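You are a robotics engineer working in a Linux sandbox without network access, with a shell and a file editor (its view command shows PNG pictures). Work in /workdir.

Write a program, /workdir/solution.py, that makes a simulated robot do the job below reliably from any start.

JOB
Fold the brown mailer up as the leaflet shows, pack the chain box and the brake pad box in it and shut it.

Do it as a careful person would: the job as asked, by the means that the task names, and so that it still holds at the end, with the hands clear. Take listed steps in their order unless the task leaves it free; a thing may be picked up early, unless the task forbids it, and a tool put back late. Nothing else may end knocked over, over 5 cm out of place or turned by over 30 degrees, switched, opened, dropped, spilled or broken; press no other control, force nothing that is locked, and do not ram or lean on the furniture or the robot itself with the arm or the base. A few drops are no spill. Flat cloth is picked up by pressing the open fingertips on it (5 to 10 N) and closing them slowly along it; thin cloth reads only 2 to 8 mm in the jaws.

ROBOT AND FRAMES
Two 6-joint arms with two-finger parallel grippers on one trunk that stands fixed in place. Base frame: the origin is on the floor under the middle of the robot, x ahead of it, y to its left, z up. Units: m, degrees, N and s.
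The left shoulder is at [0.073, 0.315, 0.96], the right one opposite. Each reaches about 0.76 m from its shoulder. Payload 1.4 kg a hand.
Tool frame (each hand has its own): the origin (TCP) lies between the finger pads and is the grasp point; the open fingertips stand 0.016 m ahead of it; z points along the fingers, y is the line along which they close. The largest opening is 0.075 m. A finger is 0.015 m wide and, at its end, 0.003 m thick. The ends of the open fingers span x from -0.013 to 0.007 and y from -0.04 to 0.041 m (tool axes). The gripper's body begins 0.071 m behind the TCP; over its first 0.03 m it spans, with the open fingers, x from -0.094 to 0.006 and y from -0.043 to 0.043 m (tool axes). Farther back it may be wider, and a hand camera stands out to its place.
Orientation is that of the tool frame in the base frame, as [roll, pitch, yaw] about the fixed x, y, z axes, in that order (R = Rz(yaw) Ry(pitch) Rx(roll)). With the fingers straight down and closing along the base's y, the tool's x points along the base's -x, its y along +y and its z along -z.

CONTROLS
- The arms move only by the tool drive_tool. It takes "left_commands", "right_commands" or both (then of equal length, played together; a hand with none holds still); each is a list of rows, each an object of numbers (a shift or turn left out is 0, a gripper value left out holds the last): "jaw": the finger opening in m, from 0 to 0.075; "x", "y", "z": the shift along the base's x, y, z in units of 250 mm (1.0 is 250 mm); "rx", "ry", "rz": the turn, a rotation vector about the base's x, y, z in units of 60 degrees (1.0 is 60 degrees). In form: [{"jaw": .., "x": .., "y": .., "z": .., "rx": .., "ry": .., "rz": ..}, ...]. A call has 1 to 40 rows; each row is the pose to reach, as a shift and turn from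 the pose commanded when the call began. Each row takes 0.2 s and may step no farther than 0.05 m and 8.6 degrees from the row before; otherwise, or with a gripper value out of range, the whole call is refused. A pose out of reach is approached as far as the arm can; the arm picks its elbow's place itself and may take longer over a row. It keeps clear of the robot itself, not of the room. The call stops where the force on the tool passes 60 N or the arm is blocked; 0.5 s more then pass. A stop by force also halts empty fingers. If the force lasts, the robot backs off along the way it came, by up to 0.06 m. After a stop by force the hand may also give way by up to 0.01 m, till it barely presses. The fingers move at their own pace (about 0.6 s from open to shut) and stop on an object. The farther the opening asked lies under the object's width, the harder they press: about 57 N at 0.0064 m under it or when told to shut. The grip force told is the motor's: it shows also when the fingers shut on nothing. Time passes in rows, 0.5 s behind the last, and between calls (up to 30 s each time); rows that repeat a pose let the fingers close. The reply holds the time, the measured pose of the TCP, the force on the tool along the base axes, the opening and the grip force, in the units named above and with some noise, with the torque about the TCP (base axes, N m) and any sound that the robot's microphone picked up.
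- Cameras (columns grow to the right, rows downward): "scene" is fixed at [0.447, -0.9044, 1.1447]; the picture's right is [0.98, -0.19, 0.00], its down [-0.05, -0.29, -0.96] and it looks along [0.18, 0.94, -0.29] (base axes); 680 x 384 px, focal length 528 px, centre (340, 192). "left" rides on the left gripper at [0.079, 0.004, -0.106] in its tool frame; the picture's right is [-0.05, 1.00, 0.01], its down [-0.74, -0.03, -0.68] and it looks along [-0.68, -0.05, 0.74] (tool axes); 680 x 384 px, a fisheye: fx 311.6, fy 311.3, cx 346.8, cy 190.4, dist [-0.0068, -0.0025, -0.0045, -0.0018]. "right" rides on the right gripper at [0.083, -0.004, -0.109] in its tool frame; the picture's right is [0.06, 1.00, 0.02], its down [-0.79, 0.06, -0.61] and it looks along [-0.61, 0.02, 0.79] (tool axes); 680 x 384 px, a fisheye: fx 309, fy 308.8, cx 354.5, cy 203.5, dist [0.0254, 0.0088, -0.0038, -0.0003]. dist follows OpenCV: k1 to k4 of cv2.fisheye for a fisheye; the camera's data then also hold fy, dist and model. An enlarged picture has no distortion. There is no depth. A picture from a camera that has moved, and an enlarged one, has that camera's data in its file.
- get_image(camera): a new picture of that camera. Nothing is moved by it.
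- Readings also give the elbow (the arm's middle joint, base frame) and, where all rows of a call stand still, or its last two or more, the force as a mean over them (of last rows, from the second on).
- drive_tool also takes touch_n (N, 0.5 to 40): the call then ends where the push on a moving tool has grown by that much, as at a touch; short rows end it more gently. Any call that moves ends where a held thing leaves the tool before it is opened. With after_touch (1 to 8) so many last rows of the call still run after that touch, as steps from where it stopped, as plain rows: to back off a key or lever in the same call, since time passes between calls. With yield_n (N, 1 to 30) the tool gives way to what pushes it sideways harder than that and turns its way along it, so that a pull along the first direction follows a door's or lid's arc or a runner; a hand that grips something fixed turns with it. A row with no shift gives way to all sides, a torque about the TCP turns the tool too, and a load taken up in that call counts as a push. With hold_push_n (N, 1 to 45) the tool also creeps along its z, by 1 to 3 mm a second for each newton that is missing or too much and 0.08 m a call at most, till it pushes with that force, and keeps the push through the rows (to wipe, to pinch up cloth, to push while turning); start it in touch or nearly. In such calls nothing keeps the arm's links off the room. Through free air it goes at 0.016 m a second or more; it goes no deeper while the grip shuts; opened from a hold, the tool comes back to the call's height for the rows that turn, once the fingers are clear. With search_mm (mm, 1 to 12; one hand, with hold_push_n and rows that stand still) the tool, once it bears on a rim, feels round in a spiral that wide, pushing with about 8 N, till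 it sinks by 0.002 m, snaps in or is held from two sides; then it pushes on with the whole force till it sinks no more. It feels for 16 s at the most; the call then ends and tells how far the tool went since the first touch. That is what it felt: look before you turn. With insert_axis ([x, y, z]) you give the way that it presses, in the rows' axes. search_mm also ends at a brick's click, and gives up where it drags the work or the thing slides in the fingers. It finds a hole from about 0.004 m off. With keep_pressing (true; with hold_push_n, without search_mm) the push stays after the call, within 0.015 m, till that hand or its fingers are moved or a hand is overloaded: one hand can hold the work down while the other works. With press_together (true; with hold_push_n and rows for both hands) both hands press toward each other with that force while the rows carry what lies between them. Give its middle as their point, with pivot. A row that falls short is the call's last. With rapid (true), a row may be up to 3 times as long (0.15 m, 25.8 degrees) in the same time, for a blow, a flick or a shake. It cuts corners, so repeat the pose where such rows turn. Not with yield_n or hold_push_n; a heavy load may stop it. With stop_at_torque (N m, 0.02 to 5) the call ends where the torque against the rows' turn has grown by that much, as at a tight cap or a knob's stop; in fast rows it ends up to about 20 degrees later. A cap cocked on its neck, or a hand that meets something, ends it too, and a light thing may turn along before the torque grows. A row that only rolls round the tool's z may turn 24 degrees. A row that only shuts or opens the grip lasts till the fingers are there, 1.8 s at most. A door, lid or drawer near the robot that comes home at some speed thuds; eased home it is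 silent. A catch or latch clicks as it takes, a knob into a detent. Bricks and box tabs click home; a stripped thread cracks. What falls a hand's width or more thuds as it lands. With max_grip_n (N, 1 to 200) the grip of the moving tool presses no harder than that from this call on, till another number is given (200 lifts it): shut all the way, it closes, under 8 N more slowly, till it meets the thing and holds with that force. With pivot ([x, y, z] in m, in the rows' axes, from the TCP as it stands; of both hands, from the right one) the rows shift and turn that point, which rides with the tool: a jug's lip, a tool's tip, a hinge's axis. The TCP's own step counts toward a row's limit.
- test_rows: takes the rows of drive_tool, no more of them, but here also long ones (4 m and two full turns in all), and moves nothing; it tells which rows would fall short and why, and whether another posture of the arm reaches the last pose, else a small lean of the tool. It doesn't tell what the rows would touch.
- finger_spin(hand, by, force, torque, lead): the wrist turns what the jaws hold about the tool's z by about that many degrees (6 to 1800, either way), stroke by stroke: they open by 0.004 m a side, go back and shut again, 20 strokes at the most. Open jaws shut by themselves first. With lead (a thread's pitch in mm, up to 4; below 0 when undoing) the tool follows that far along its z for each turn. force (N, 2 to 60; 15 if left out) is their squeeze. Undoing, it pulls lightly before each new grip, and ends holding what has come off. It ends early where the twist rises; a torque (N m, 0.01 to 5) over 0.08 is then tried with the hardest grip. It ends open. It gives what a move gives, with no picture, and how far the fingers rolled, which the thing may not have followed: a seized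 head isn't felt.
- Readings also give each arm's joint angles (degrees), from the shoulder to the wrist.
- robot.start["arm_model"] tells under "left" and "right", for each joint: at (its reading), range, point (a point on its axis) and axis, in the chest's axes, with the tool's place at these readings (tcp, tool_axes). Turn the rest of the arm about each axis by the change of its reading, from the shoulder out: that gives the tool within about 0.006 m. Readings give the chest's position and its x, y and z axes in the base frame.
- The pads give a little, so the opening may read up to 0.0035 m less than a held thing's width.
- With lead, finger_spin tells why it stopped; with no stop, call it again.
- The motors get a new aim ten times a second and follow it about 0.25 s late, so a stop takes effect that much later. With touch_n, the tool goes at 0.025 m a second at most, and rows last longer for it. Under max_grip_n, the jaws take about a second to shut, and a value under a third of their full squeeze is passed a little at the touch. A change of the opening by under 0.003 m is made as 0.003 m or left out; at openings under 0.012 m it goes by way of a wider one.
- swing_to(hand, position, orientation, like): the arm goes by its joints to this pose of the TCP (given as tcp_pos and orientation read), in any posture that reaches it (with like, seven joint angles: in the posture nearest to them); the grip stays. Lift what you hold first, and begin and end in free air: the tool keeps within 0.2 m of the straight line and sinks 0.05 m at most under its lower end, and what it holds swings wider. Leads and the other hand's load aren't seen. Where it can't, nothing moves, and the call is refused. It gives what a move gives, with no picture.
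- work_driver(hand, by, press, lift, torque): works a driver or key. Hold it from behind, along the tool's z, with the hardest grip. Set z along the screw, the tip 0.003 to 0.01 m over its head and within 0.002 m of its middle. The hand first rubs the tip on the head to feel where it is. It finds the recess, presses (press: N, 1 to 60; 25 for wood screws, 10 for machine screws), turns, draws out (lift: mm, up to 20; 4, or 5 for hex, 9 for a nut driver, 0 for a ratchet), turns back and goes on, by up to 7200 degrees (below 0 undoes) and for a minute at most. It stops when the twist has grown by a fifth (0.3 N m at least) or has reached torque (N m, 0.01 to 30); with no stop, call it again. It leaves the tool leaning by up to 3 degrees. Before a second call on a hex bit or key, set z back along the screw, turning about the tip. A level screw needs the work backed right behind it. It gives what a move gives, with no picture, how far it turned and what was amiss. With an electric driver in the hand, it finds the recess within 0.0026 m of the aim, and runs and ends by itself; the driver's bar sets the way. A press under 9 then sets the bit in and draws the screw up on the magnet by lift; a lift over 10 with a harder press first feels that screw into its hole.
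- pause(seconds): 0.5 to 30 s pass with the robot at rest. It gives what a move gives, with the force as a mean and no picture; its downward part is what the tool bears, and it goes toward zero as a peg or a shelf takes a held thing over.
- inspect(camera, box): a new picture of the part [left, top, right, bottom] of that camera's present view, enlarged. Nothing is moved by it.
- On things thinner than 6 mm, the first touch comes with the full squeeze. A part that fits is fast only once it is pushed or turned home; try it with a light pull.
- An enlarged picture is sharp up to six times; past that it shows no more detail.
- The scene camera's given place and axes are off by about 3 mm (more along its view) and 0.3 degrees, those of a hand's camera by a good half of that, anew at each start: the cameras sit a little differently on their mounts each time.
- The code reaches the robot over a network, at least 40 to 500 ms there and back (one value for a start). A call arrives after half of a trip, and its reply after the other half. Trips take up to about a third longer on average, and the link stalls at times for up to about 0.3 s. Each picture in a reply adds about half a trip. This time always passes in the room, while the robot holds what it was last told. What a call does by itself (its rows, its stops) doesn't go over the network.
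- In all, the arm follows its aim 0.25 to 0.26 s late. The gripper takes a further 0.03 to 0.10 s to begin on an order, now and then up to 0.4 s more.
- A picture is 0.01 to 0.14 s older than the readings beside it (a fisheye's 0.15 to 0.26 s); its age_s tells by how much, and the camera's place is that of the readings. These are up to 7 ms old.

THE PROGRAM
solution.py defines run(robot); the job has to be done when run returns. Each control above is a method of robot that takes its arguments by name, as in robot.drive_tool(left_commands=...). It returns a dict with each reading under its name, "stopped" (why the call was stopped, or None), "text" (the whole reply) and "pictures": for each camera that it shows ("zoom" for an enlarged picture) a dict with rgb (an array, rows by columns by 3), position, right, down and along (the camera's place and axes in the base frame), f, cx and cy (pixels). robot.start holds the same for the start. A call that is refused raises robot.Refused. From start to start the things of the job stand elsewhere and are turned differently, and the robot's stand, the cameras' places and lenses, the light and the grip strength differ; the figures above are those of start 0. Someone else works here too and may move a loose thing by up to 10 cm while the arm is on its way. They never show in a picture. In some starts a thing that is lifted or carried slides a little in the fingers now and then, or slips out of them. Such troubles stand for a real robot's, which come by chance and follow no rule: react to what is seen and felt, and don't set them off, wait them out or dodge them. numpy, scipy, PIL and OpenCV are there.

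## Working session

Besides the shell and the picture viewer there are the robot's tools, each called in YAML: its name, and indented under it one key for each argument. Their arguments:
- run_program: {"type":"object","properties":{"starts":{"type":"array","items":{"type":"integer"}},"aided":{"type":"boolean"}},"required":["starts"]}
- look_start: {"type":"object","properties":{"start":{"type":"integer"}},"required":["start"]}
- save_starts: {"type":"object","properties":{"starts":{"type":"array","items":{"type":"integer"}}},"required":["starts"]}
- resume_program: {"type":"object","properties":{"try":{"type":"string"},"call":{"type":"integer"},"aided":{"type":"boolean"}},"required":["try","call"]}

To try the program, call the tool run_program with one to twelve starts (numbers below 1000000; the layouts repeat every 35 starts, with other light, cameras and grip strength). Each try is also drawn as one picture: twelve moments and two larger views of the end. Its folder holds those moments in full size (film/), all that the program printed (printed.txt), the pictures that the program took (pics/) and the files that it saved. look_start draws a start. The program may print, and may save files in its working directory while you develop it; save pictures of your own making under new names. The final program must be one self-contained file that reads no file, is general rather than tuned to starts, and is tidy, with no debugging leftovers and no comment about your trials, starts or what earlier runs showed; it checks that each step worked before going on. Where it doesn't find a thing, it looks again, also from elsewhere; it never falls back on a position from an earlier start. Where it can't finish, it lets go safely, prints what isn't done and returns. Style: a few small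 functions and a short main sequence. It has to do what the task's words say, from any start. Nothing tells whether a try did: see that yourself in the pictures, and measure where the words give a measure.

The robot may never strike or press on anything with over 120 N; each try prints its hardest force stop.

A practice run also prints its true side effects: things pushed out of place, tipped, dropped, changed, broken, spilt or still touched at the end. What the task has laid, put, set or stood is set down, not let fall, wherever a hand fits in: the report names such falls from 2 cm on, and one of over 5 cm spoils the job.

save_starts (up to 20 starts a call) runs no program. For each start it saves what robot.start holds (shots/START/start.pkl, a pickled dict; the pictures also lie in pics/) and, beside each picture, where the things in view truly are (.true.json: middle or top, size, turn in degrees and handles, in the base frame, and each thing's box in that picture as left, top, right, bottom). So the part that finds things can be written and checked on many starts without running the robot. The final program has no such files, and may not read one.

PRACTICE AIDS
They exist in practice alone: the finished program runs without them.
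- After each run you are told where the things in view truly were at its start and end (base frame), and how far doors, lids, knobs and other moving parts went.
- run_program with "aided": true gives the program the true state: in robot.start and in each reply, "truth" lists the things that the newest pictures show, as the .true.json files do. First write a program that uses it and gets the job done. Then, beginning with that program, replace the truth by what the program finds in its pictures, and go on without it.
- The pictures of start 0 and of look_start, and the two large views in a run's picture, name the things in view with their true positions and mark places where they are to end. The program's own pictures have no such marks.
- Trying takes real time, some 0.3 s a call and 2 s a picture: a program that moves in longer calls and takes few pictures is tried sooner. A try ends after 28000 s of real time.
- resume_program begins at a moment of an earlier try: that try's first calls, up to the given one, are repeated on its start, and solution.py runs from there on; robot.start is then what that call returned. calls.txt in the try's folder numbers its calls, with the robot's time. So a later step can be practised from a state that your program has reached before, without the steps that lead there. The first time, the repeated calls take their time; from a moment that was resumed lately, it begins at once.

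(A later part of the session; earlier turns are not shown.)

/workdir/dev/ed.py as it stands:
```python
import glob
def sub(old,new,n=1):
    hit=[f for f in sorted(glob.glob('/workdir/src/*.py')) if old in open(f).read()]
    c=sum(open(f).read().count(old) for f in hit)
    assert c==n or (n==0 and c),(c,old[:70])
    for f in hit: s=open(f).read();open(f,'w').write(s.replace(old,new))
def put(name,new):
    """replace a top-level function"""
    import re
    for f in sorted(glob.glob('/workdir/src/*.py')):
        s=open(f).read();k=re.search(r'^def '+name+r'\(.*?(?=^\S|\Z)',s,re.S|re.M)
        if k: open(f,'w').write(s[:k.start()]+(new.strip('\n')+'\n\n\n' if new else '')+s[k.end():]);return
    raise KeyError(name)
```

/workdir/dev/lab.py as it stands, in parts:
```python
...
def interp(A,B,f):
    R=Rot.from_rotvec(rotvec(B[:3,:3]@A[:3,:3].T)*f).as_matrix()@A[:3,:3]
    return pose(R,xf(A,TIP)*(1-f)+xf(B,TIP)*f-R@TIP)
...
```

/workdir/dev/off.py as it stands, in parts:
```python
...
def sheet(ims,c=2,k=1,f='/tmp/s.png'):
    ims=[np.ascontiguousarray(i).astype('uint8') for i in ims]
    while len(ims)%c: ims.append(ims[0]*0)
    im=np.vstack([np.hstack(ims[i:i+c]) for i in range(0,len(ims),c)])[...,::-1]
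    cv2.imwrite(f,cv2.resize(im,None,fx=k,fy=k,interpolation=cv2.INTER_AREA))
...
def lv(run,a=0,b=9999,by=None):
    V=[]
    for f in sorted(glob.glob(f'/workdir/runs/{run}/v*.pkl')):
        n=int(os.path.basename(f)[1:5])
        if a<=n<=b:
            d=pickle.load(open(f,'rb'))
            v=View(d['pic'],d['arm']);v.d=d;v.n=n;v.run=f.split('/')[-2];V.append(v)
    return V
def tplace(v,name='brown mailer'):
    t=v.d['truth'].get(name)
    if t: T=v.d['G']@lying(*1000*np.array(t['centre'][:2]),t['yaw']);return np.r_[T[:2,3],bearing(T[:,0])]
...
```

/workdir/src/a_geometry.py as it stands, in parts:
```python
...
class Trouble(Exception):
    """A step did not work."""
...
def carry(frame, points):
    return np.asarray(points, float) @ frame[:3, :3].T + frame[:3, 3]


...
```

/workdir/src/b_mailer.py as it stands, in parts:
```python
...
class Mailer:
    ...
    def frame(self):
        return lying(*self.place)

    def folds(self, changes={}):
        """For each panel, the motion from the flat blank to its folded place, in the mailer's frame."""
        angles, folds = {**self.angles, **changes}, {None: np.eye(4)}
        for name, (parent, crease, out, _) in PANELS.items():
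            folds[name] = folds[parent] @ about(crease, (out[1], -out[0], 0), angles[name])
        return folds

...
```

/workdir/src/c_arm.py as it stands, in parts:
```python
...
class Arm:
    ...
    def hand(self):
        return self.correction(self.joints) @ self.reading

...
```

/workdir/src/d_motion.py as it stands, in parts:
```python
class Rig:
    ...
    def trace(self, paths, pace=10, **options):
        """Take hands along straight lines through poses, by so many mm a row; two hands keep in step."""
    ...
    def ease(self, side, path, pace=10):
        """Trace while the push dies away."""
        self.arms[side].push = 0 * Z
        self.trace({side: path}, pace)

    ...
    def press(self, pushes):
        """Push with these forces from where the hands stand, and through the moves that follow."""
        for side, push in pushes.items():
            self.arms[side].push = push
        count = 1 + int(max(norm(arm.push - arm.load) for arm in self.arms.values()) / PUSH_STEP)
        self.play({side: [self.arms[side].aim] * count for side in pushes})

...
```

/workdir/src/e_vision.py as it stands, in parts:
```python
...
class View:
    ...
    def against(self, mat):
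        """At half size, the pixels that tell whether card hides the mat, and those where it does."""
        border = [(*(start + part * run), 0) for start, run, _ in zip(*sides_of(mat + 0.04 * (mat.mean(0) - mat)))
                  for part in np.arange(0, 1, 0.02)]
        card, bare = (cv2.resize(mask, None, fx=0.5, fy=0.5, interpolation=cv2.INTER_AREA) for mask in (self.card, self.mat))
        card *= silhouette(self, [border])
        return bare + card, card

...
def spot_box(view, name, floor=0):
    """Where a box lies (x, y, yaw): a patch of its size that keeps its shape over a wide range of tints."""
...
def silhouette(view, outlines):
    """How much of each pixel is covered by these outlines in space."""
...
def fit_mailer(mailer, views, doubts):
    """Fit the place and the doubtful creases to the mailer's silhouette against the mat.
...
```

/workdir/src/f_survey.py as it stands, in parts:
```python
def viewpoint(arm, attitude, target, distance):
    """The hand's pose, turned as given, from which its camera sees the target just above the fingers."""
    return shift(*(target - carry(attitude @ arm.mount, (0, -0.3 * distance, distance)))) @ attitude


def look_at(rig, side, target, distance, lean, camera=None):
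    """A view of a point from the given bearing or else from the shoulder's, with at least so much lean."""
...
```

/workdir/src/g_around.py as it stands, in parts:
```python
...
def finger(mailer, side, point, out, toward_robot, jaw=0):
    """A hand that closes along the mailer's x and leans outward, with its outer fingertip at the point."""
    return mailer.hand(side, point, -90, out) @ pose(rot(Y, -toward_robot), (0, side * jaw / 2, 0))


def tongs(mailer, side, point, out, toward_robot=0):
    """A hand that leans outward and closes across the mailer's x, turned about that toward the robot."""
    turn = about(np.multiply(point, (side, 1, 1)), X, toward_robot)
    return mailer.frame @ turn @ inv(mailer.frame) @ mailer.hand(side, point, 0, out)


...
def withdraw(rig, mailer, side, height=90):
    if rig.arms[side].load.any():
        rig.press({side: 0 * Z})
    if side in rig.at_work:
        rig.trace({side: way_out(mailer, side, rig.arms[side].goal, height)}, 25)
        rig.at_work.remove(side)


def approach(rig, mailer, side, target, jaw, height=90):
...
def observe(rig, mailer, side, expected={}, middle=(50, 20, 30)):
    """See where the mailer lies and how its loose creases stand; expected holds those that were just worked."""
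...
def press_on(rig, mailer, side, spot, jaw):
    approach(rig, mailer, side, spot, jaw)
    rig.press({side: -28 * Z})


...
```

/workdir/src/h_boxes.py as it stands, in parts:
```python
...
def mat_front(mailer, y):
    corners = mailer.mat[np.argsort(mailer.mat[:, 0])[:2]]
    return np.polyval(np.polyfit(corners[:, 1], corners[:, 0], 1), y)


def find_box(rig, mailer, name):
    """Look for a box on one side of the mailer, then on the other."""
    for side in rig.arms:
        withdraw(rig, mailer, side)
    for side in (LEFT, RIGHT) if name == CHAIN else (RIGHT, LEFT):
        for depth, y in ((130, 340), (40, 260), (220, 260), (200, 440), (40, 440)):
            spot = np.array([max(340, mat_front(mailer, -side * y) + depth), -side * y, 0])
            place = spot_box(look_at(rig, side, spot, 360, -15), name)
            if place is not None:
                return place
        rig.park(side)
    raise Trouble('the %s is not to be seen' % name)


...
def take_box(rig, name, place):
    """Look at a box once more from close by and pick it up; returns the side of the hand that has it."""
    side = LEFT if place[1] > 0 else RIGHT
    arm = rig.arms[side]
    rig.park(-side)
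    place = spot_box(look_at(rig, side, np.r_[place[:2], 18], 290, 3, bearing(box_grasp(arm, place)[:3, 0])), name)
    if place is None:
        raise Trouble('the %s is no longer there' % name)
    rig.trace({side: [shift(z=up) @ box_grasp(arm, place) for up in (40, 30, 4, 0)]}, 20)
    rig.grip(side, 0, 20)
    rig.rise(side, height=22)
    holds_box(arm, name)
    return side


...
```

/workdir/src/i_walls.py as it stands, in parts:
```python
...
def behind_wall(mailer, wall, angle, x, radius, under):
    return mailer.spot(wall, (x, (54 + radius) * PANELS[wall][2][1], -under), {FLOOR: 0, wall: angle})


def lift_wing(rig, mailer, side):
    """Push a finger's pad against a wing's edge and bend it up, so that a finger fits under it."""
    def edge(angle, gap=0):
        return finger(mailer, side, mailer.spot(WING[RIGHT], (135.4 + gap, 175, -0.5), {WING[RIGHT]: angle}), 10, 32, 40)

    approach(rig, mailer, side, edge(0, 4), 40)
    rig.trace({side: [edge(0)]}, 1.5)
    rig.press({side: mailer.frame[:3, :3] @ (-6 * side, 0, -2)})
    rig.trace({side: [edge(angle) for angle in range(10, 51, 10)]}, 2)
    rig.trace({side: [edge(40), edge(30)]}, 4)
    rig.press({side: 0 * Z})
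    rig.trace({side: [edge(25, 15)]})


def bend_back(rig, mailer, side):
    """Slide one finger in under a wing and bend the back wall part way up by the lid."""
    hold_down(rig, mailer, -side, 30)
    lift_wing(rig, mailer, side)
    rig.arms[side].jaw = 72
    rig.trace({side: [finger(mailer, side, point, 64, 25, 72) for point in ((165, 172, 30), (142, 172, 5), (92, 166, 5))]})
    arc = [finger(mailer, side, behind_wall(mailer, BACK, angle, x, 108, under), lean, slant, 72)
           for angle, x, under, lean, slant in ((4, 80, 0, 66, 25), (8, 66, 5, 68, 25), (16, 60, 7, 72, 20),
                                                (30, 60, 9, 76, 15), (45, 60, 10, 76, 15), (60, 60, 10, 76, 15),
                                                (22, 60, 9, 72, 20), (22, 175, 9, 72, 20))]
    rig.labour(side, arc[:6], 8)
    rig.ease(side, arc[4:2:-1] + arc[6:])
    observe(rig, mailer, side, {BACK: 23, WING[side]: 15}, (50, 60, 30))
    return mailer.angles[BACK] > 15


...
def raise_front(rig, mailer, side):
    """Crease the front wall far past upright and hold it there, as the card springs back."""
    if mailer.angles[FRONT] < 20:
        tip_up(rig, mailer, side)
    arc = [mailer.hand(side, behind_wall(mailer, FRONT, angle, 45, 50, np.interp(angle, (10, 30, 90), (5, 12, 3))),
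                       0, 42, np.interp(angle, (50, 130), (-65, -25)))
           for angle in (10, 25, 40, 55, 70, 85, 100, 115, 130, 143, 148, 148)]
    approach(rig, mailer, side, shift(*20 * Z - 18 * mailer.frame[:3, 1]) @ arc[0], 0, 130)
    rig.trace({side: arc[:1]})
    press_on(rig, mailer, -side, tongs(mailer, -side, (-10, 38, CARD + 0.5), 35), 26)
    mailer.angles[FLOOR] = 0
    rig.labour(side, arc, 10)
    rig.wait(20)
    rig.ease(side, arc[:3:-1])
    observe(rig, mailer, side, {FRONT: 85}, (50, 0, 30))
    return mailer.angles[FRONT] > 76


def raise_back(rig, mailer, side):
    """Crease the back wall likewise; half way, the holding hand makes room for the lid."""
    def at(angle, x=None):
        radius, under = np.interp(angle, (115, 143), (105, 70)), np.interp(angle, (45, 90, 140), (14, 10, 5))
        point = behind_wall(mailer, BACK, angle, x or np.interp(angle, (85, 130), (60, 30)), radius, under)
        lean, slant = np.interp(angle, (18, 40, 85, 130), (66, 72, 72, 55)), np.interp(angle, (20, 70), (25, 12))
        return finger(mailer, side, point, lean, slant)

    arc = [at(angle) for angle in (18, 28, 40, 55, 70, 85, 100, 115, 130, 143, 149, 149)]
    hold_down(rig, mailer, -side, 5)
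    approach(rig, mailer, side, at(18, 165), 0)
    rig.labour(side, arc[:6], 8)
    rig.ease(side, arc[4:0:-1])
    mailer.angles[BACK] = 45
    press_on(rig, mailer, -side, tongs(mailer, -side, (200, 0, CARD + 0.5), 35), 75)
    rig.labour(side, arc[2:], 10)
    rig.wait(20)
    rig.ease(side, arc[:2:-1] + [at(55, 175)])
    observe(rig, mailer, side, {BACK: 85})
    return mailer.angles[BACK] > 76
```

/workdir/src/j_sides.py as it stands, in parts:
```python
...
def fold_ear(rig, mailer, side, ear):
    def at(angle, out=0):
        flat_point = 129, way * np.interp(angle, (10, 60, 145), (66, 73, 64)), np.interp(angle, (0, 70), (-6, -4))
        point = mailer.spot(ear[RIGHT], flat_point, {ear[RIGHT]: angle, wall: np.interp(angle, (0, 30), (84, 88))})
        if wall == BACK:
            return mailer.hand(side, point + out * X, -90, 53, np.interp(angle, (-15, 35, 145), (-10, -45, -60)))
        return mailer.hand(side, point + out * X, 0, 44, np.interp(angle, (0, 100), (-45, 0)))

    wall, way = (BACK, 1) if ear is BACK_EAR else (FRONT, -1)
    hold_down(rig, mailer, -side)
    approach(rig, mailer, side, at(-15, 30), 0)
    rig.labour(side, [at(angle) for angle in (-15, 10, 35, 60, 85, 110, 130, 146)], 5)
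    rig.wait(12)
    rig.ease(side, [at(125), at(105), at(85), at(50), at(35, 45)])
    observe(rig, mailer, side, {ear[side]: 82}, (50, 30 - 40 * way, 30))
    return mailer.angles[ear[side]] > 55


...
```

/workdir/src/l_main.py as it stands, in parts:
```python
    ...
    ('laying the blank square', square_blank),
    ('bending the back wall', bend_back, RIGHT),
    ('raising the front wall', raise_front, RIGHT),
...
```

View /tmp/s.png

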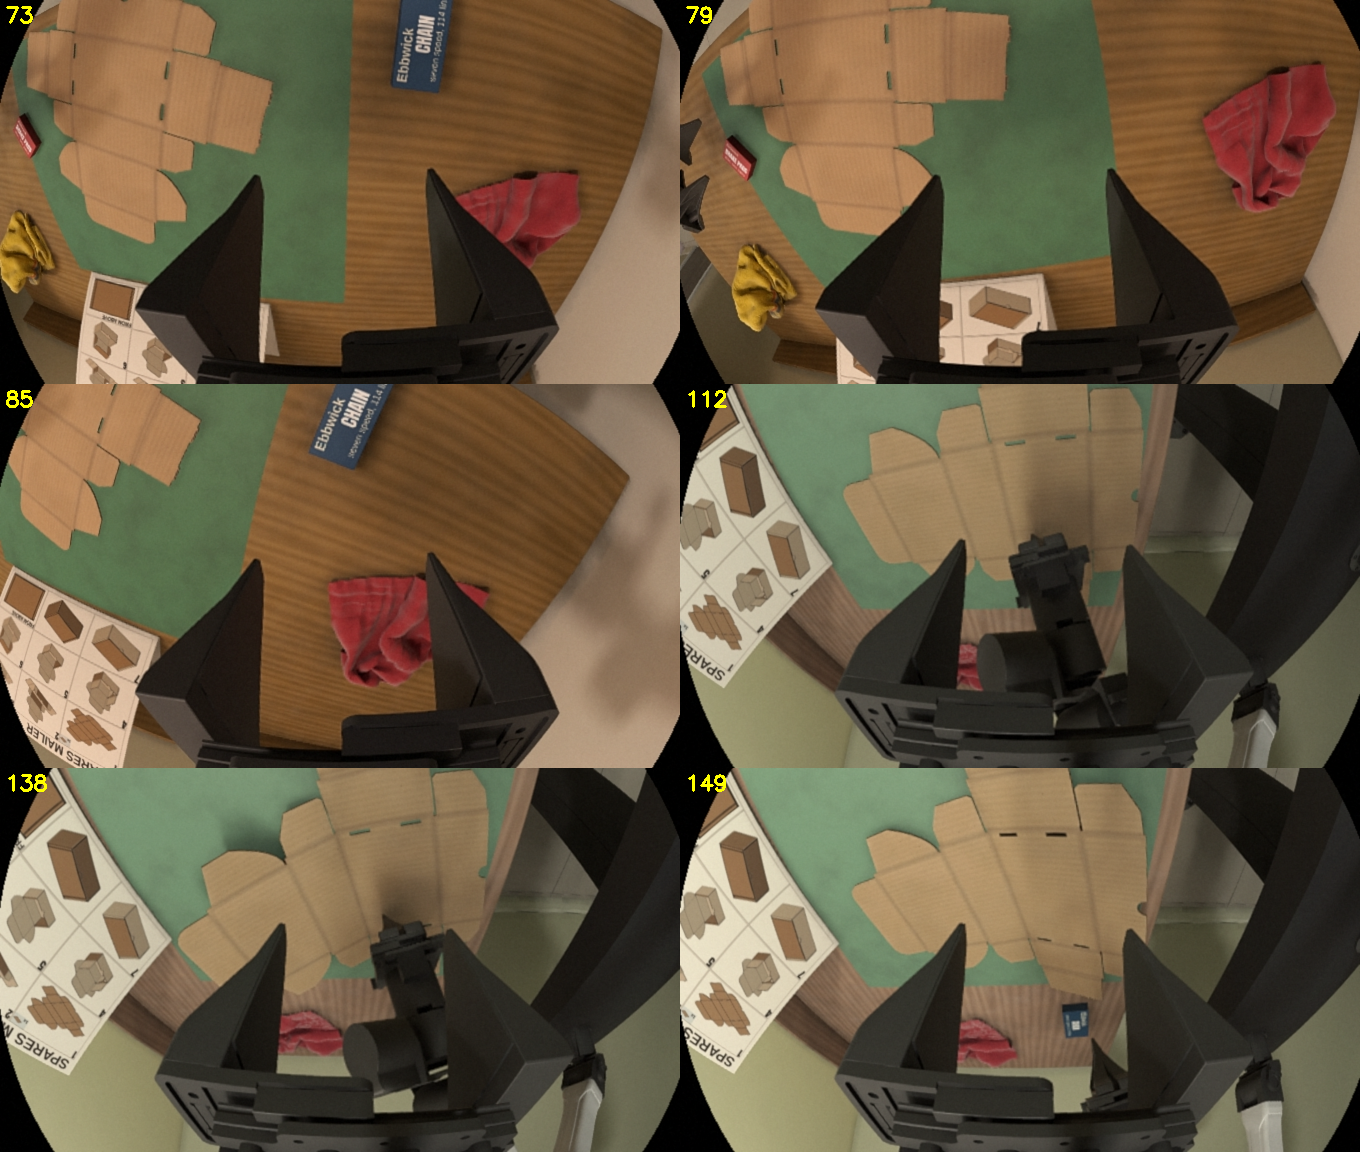

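```bash
cd /workdir; cd dev; python - <<'E'
from ed import *
put('lift_wing','''
def lift_wing(rig, mailer, side):
    """Push a finger's pad against a wing's edge and bend it up, so that a finger fits under it."""
    def edge(angle, gap=0):
        return finger(mailer, side, mailer.spot(WING[RIGHT], (135.4 + gap, 175, -0.5), {WING[RIGHT]: angle}), 8, 30, 40)

    inward = -side * mailer.frame[:3, 0]
    hold_down(rig, mailer, -side, (50, 160))
    approach(rig, mailer, side, edge(0, 5), 40)
    rig.press({side: -4 * Z})
    rig.arms[side].push = 11 * inward - 3 * Z
    rig.trace({side: [edge(0)]}, 1)
    rig.arms[side].push = 11 * inward
    rig.trace({side: [edge(15)]}, 4)
    rig.arms[side].push = 5 * inward
    rig.trace({side: [edge(30), edge(45), edge(30)]}, 4)
    rig.ease(side, [edge(25, 15)], 4)
    observe(rig, mailer, side, {WING[side]: 22}, (70, 80, 0))
    return mailer.angles[WING[side]] > 10
''')
sub("""    hold_down(rig, mailer, -side, 30)
    lift_wing(rig, mailer, side)
    rig.arms[side].jaw = 72
    rig.trace({side: [finger(mailer, side, point, 64, 25, 72) for point in ((165, 172, 30), (142, 172, 5), (92, 166, 5))]})
""","""    hold_down(rig, mailer, -side, (10, 10))
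    approach(rig, mailer, side, finger(mailer, side, (146, 172, 4), 64, 25, 72), 72, 40)
    rig.trace({side: [finger(mailer, side, (92, 166, 5), 64, 25, 72)]})
""")
put('hold_down','''
def hold_down(rig, mailer, side, where=None):
    """Press the card on the mat, and see with the other hand that the mailer is still where it was.

    Open fingers press at a given place; else the hand fits itself in between the walls.
    """
    for _ in range(4):
        spot = tongs(mailer, side, (*where, CARD), 35) if where else mailer.hand(side, (50, -12, CARD), 0, 20, -40)
        if rig.arms[side].push.any() and norm(rig.arms[side].goal - spot) < 12:
            return
        withdraw(rig, mailer, -side)
        press_on(rig, mailer, side, spot, 70 if where else 0)
        observe(rig, mailer, -side)
    raise Trouble('the mailer does not stay under the hand')
''')
sub("hold_down(rig, mailer, -side, 5)","hold_down(rig, mailer, -side)")
sub("behind_wall(mailer, FRONT, angle, 45, 50, np","behind_wall(mailer, FRONT, angle, 45, np.interp(angle, (10, 70), (42, 47)), np")
sub("""    ('bending the back wall'""","""    ('lifting a wing', lift_wing, RIGHT),
    ('bending the back wall'""")
sub("-0.3 * distance, distance","-0.22 * distance, distance")
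sub("""        for depth, y in ((130, 340), (40, 260), (220, 260), (200, 440), (40, 440)):
            spot = np.array([max(340, mat_front(mailer, -side * y) + depth), -side * y, 0])
            place = spot_box(look_at(rig, side, spot, 360, -15), name)
""","""        for x, y in ((410, 310), (410, 430), (360, 210), (470, 210)):
            place = spot_box(look_at(rig, side, np.array([x, -side * y, 0]), 380, -5, -100 * side), name)
""")
sub("np.r_[place[:2], 18], 290, 3,","np.r_[place[:2], 18], 245, 6,")
E
cat > t.py <<'E'
from off import *
ims=[]
def overlay(v,m):
    F=m.folds();sil=silhouette(v,[f for n,s in SLABS.items() for f in carry(m.frame@F[n],s)]);known,card=v.against(m.mat)
    d=known*sil-card;im=cv2.resize(v.picture['rgb'],None,fx=.5,fy=.5)*(.25+.6*known[...,None]);im[d>.5]=(255,0,0);im[d<-.5]=(0,0,255)
    return cv2.resize(im.clip(0,255),None,fx=2,fy=2,interpolation=0)
for v in lv('068_start7',110,118)[:2]+lv('068_start31',120,125)+lv('068_start7',149,150):
    m=v.d['m'];ex=v.d['ask'][1];m.angles.update(ex);f,bad=fit_mailer(m,[v],dict.fromkeys(ex,15));print(v.n,f.place-tplace(v),bad,m.mat.round().tolist())
    ims.append(overlay(v,f))
sheet(ims)
E
sed -n '/^def overlay/,/return cv2/p' t.py >> off.py; python t.py
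```

```text
112 [-0.   0.3  0.2] 0.030285921381442017 [[267.0, -362.0], [768.0, -403.0], [823.0, 275.0], [322.0, 316.0]]
115 [0.1 1.3 0.1] 0.029623999421406262 [[267.0, -362.0], [768.0, -403.0], [823.0, 275.0], [322.0, 316.0]]
124 [ 1.9  0.8 -0.6] 0.01952407825522697 [[178.0, -370.0], [684.0, -426.0], [756.0, 221.0], [250.0, 278.0]]
149 [-5.7  0.8  0.4] 0.03521471865193655 [[267.0, -362.0], [768.0, -403.0], [823.0, 275.0], [322.0, 316.0]]
```

View /tmp/s.png

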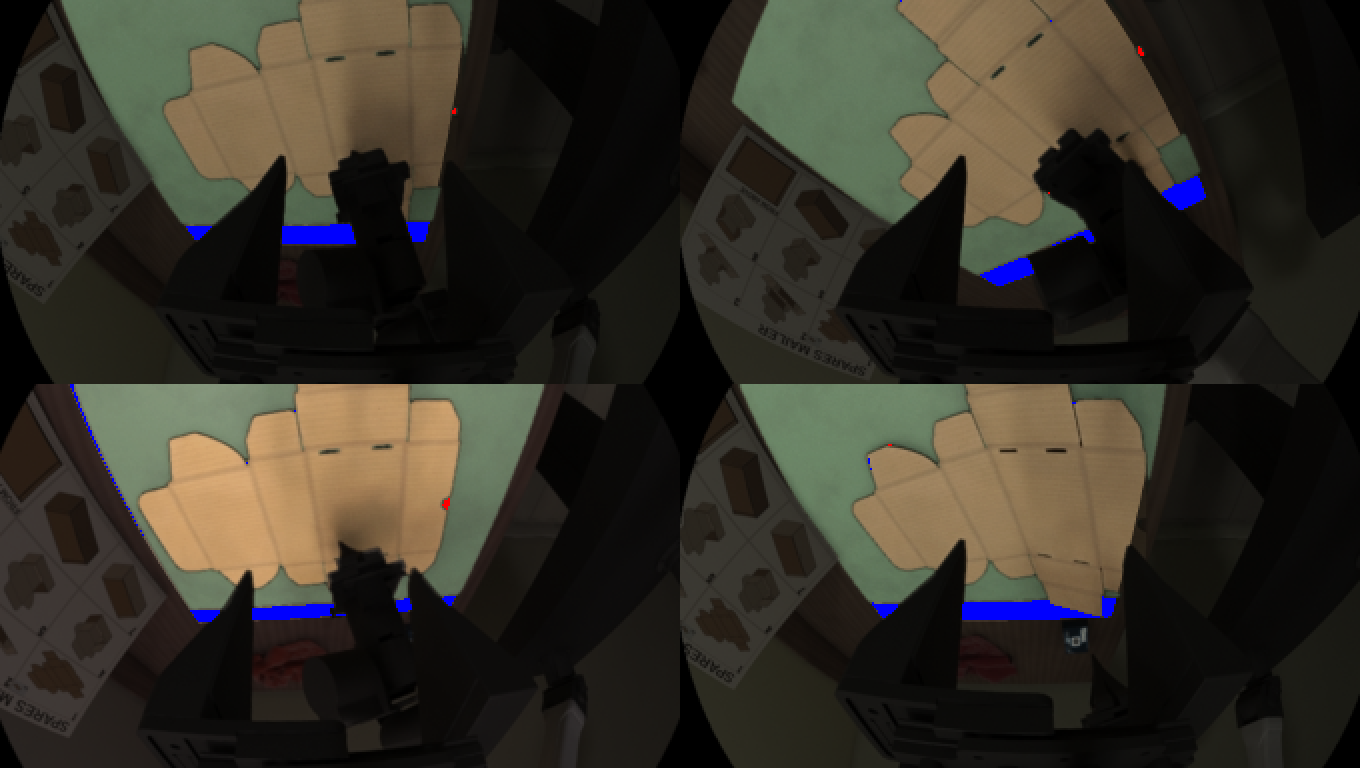

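```bash
cd /workdir && wc -l src/*.py dev/*.py && cat src/a_geometry.py src/b_mailer.py src/c_arm.py
```

```text
   84 src/a_geometry.py
   93 src/b_mailer.py
  125 src/c_arm.py
  129 src/d_motion.py
  219 src/e_vision.py
   69 src/f_survey.py
   90 src/g_around.py
   98 src/h_boxes.py
   94 src/i_walls.py
  103 src/j_sides.py
   74 src/k_lid.py
   19 src/l_main.py
    4 dev/build.py
   44 dev/calfit.py
   56 dev/chk.py
   58 dev/dry.py
   13 dev/ed.py
   23 dev/exp_cal.py
  148 dev/harness.py
   47 dev/kin0.py
   90 dev/lab.py
   45 dev/off.py
   16 dev/seq_walls.py
   10 dev/sheet.py
   10 dev/t.py
   63 dev/vis0.py
 1824 total
"""Fold the mailer as the leaflet shows, pack the chain box and the brake pad box, and shut it.

Lengths are in mm and angles in degrees. The world frame lies under the base frame, z = 0 on the mat.
The mailer's frame lies under the middle of its floor, x to its right side and y toward its lid.
A hand's pose is that of the point between its fingertips.
"""
import re

import cv2
import numpy as np
from numpy.linalg import inv, norm
from scipy.spatial.transform import Rotation

X, Y, Z = np.eye(3)
LEFT, RIGHT = -1, 1


class Trouble(Exception):
    """A step did not work."""


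# ---------------------------------------------------------------- geometry

def rot(axis, angle=1.0):
    return cv2.Rodrigues(np.radians(angle) * np.asarray(axis, float))[0]


def pose(turn=np.eye(3), place=(0, 0, 0)):
    result = np.eye(4)
    result[:3, :3], result[:3, 3] = turn, place
    return result


def shift(x=0, y=0, z=0):
    return pose(place=(x, y, z))


def from_axes(axes, metres):
    return pose(Rotation.from_matrix(np.transpose(axes)).as_matrix(), 1000 * np.array(metres))


def about(point, axis, angle=1.0):
    turn = rot(axis, angle)
    return pose(turn, point - turn @ point)


def lying(x, y, yaw):
    return pose(rot(Z, yaw), (x, y, 0))


def twist(six):
    return pose(rot(six[3:]), six[:3])


def untwist(frame):
    return np.r_[frame[:3, 3], Rotation.from_matrix(frame[:3, :3]).as_rotvec(degrees=True)]


def carry(frame, points):
    return np.asarray(points, float) @ frame[:3, :3].T + frame[:3, 3]


def heading(angle):
    return rot(Z, angle)[:, 0]


def bearing(vector):
    return np.degrees(np.arctan2(vector[1], vector[0]))


def wrap(angle, period=360):
    return (angle + period / 2) % period - period / 2


def hand_at(point, camera, lean=0, toward=0):
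    """Fingers down with the camera on the given bearing, then leaning toward another bearing."""
    return pose(rot(heading(toward + 90), lean) @ rot(Z, camera) @ np.diag([1.0, -1, -1]), point)


def jacobian(function, values, step=0.01):
    here = function(values)
    return here, np.array([function(values + d) - here for d in step * np.eye(len(values))]).T / step


# ---------------------------------------------------------------- the mailer's cut

CARD = 3.0
FLOOR, FRONT, BACK, LID, FLAP = 'floor', 'front wall', 'back wall', 'lid', 'tuck flap'
FRONT_EAR, BACK_EAR, OUTER, RIM, INNER, WING = (
    {LEFT: 'left ' + name, RIGHT: 'right ' + name}
    for name in ('front ear', 'back ear', 'outer wall', 'wall top', 'inner wall', 'wing'))


def cut_panels():
    """Each panel of the flat blank: its parent, a point on its crease, the way out from that, its outline."""
    def mirrored(half, flip):
        return np.vstack([half, np.multiply(half[::-1], flip)])

    ear = np.array([(90, 56.8), (135.4, 56.8), (139.4, 60.5), (139.4, 98.5), (114.8, 112.7), (90, 114.4)])
    wing = np.array([(82.3, 119.2), (91.2, 120.4), (99.9, 124.1), (108.8, 130.1), (117.8, 138.8),
                     (126.7, 149.7), (135.4, 162.9), (135.4, 194.7), (82.3, 214.1)])
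    flap = [(77.3, 221.2), (77.3, 255.6), (75.5, 263.8), (71.1, 270.8), (64.1, 275.2), (55.9, 277)]
    panels = {FLOOR: (None, -54, -Y, mirrored([(93.3, -54), (93.3, 54)], (-1, 1))),
              FRONT: (FLOOR, 54, -Y, mirrored([(90, -117), (90, -54)], (-1, 1))),
              BACK: (FLOOR, 54, Y, mirrored([(90, 54), (90, 117)], (-1, 1))),
              LID: (BACK, 117, Y, mirrored([(82.3, 117), (82.3, 221.2)], (-1, 1))),
              FLAP: (LID, 221.2, Y, mirrored(flap, (-1, 1)))}
    for s in (LEFT, RIGHT):
        panels[FRONT_EAR[s]] = FRONT, 90, s * X, ear * (s, -1)
        panels[BACK_EAR[s]] = BACK, 90, s * X, ear * (s, 1)
        panels[WING[s]] = LID, 82.3, s * X, wing * (s, 1)
        panels[OUTER[s]] = FLOOR, 93.3, s * X, mirrored([(s * 93.3, 55.3), (s * 156.3, 55.3)], (1, -1))
        panels[RIM[s]] = OUTER[s], 156.3, s * X, mirrored([(s * 156.3, 51.3), (s * 163.2, 51.3)], (1, -1))
        panels[INNER[s]] = RIM[s], 163.2, s * X, mirrored([(s * 163.2, 51.3), (s * 223.4, 47.8)], (1, -1))
    return {name: (parent, reach * out + CARD / 2 * Z, out, outline)
            for name, (parent, reach, out, outline) in panels.items()}


PANELS = cut_panels()


def sides_of(outline):
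    """The start, the run and the outward normal of each side of a convex outline."""
    run = np.roll(outline, -1, 0) - outline
    normal = run[:, ::-1] * (1, -1) / norm(run, axis=1)[:, None]
    return outline, run, normal * np.sign(((outline - outline.mean(0)) * normal).sum(1))[:, None]


def outside(outline, points):
    """How far points lie outside a convex outline."""
    start, _, normal = sides_of(outline)
    return (points[..., :2] @ normal.T - (start * normal).sum(1)).max(-1)


def cut_edges(name):
    """Points along a panel's plain cut edges, with their outward normals."""
    rows = np.array([(*(start + run * part), 0, *normal, 0)
                     for start, run, normal in zip(*sides_of(PANELS[name][3]))
                     for part in np.arange(2, norm(run) - 1, 4) / norm(run)])
    points, normals = rows[:, :3], rows[:, 3:]
    x, y = abs(points[:, :2]).T
    plain = ~((x > 223) & (y > 16) & (y < 41)) & ~((x < 13) & (points[:, 1] < -116))
    for panel in PANELS.values():
        plain &= outside(panel[3], points + 0.5 * normals) > 0
    return points[plain], normals[plain]


EDGES = {name: cut_edges(name) for name in PANELS}


class Mailer:
    """Where the mailer is thought to lie (x, y, yaw), the mat under it and how far each crease is folded."""

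    def __init__(self, place, mat=None, angles=None):
        self.place, self.mat = np.array(place, float), mat
        self.angles = dict(angles or dict.fromkeys(PANELS, 0.0))

    @property
    def frame(self):
        return lying(*self.place)

    def folds(self, changes={}):
        """For each panel, the motion from the flat blank to its folded place, in the mailer's frame."""
        angles, folds = {**self.angles, **changes}, {None: np.eye(4)}
        for name, (parent, crease, out, _) in PANELS.items():
            folds[name] = folds[parent] @ about(crease, (out[1], -out[0], 0), angles[name])
        return folds

    def spot(self, name, flat_point, changes={}):
        return carry(self.folds(changes)[name], flat_point)

    def hand(self, side, point, camera, lean=0, toward=0):
        """A hand's pose in the world from one given for the mailer's right side."""
        camera, toward = 90 + side * (camera - 90), 90 + side * (toward - 90)
        return self.frame @ hand_at(np.multiply(point, (side, 1, 1)), camera, lean, toward)


# ---------------------------------------------------------------- the arms

JOINTS = [0, 1, 3, 4, 5, 6]
TIPS = shift(1.5, 0, 16)
LINK_WEIGHTS = np.array([14.4, 9.6, 4.6, 3.9, 6.9])
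PUSH_STEP = 2.5
GIVE = np.array([0.27, 0.22, 0.3, 5, 5, 6])  # of each joint, per N m
# An arm's errors: joint offsets, sag of four joints per N m, camera tilt, place over the mat, shoulder tilt.
USUAL_ERRORS = np.r_[np.zeros(6), 0.04, 0.13, 0.45, 0.9, 0, 0, 0, 0, 0, -740, 0, -0.7]
ERROR_SPREAD = np.r_[0.4, 0.6, 0.6, 3, 2, 2, 0.04, 0.06, 0.15, 0.2, [0.15] * 3, 15, 3, 20, 0.3, 0.4]


class Arm:
    """One arm's kinematics, with the errors between its readings and its true pose."""

    def __init__(self, start, side):
        self.side, self.name = side, 'left' if side == LEFT else 'right'
        model = {key: np.array(value) for key, value in start['arm_model'][self.name].items()}
        chest = from_axes(start['chest axes'], start['chest position'])
        self.zero, self.range = model['at'][JOINTS], model['range'][JOINTS]
        self.points = carry(chest, 1000 * model['point'][JOINTS])
        axes = model['axis'][JOINTS] @ chest[:3, :3].T
        self.axes = axes / norm(axes, axis=1)[:, None]
        self.tips = chest @ from_axes(model['tool_axes'], model['tcp']) @ TIPS
        self.errors, self.mat_tint = USUAL_ERRORS, None
        self.read(start)
        self.aim, self.order, self.jaw = self.joints, self.reading, self.opening
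        self.push = self.load = np.zeros(3)
        lens = start['pictures'][self.name]
        self.mount = inv(self.reading) @ from_axes([lens['right'], lens['down'], lens['along']], lens['position'])

    def read(self, reply):
        self.joints = np.array(reply[self.name + '_joint angles'])[JOINTS]
        turn = Rotation.from_euler('xyz', reply[self.name + '_orientation'], degrees=True).as_matrix()
        self.reading = from_axes(turn.T, reply[self.name + '_tcp_pos']) @ TIPS
        self.opening = 1000 * reply[self.name + '_grip_width']
        self.force = np.array(reply[self.name + '_wrist_force'])

    def chain(self, joints):
        """The hand's pose and each joint's point and axis, in the base frame of a faultless arm."""
        frame, points, axes = np.eye(4), np.zeros((6, 3)), np.zeros((6, 3))
        for j, angle in enumerate(joints - self.zero):
            points[j], axes[j] = carry(frame, self.points[j]), frame[:3, :3] @ self.axes[j]
            frame = frame @ about(self.points[j], self.axes[j], angle)
        return frame @ self.tips, points, axes

    def slack(self, joints, errors):
        """How far the joints truly stand from their readings."""
        hand, points, axes = self.chain(joints)
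        centres = np.vstack([(points[1:4] + points[2:5]) / 2, points[5] - 40 * hand[:3, 2],
                             carry(hand, (-42, 0, -106))])
        levers = np.array([LINK_WEIGHTS[j:] @ (centres[j:] - points[j + 1]) for j in range(4)]) / 1000
        torques = axes[1:5, 1] * levers[:, 0] - axes[1:5, 0] * levers[:, 1]
        return errors[:6] + np.r_[0, errors[6:10] * torques, 0]

    def stand(self, errors):
        return shift(*errors[13:16]) @ about(self.points[1], (*errors[16:], 0))

    def true_pose(self, joints, errors=None):
        errors = self.errors if errors is None else errors
        return self.stand(errors) @ self.chain(joints + self.slack(joints, errors))[0]

    def correction(self, joints, errors=None):
        """What takes a pose that is read at these joints to the true one."""
        return self.true_pose(joints, errors) @ inv(self.chain(joints)[0])

    @property
    def goal(self):
        return self.true_pose(self.aim)

    @property
    def hand(self):
        return self.correction(self.joints) @ self.reading

    @property
    def tip(self):
        """Where the fingertips are, as the arm bends under its push by more than the readings tell."""
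        return self.hand[:3, 3] - 0.8 * self.load

    def step_to(self, aim):
        """Take the next aim, with the soft joints wound up for the push that the fingertips are to give."""
        hand, points, axes = self.chain(aim)
        self.load = self.load + (self.push - self.load) / max(1, norm(self.push - self.load) / PUSH_STEP)
        torques = np.cross(axes, hand[:3, 3] - points) @ self.load / 1000
        self.aim, self.order = aim, self.chain(aim + GIVE * torques)[0]

    def rows(self, aims):
        """The rows of one call that lead through these aims."""
        begin, rows = self.order @ inv(TIPS), []
        for aim in aims:
            self.step_to(aim)
            tcp = self.order @ inv(TIPS)
            values = *(tcp - begin)[:3, 3] / 250, *untwist(tcp @ inv(begin))[3:] / 60, min(self.jaw, 75) / 1000
            rows.append(dict(zip(('x', 'y', 'z', 'rx', 'ry', 'rz', 'jaw'), map(float, values))))
        return rows

    def handiest(self, poses):
        """The first of these poses that leaves the arm room in its joints, else the one that leaves most."""
        def room(target):
            joints, margin = self.solve(target)
            return min(margin - 10, joints[2] - 70, 0)

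        return max(poses, key=room)

    def solve(self, target, seed=None):
        """The joint readings that bring the hand to a pose, and their margin to the joints' limits."""
        target = inv(self.stand(self.errors)) @ target
        if seed is None:
            swing = bearing(carry(target, (-45, 0, -190)) - self.points[0])
            seed = (self.side * swing, 40, 70, 50, 90, self.side * wrap(swing - bearing(-target[:3, 0])))
        joints = np.array(seed, float)
        for _ in range(40):
            hand, points, axes = self.chain(joints)
            turn = cv2.Rodrigues(target[:3, :3] @ hand[:3, :3].T)[0].ravel()
            miss = np.r_[target[:3, 3] - hand[:3, 3], 200 * turn]
            if norm(miss) < 0.05:
                break
            slope = np.hstack([np.cross(axes, hand[:3, 3] - points), 200 * axes])
            step = np.degrees(np.linalg.solve(slope @ slope.T + 10 * np.eye(6), slope @ miss))
            joints += step * min(1, 25 / abs(step).max())
        joints = wrap(joints - self.slack(joints - self.errors[:6], self.errors))
        margin = min((joints - self.range[:, 0]).min(), (self.range[:, 1] - joints).min())
        return joints, margin if norm(miss) < 1 else -norm(miss)
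```

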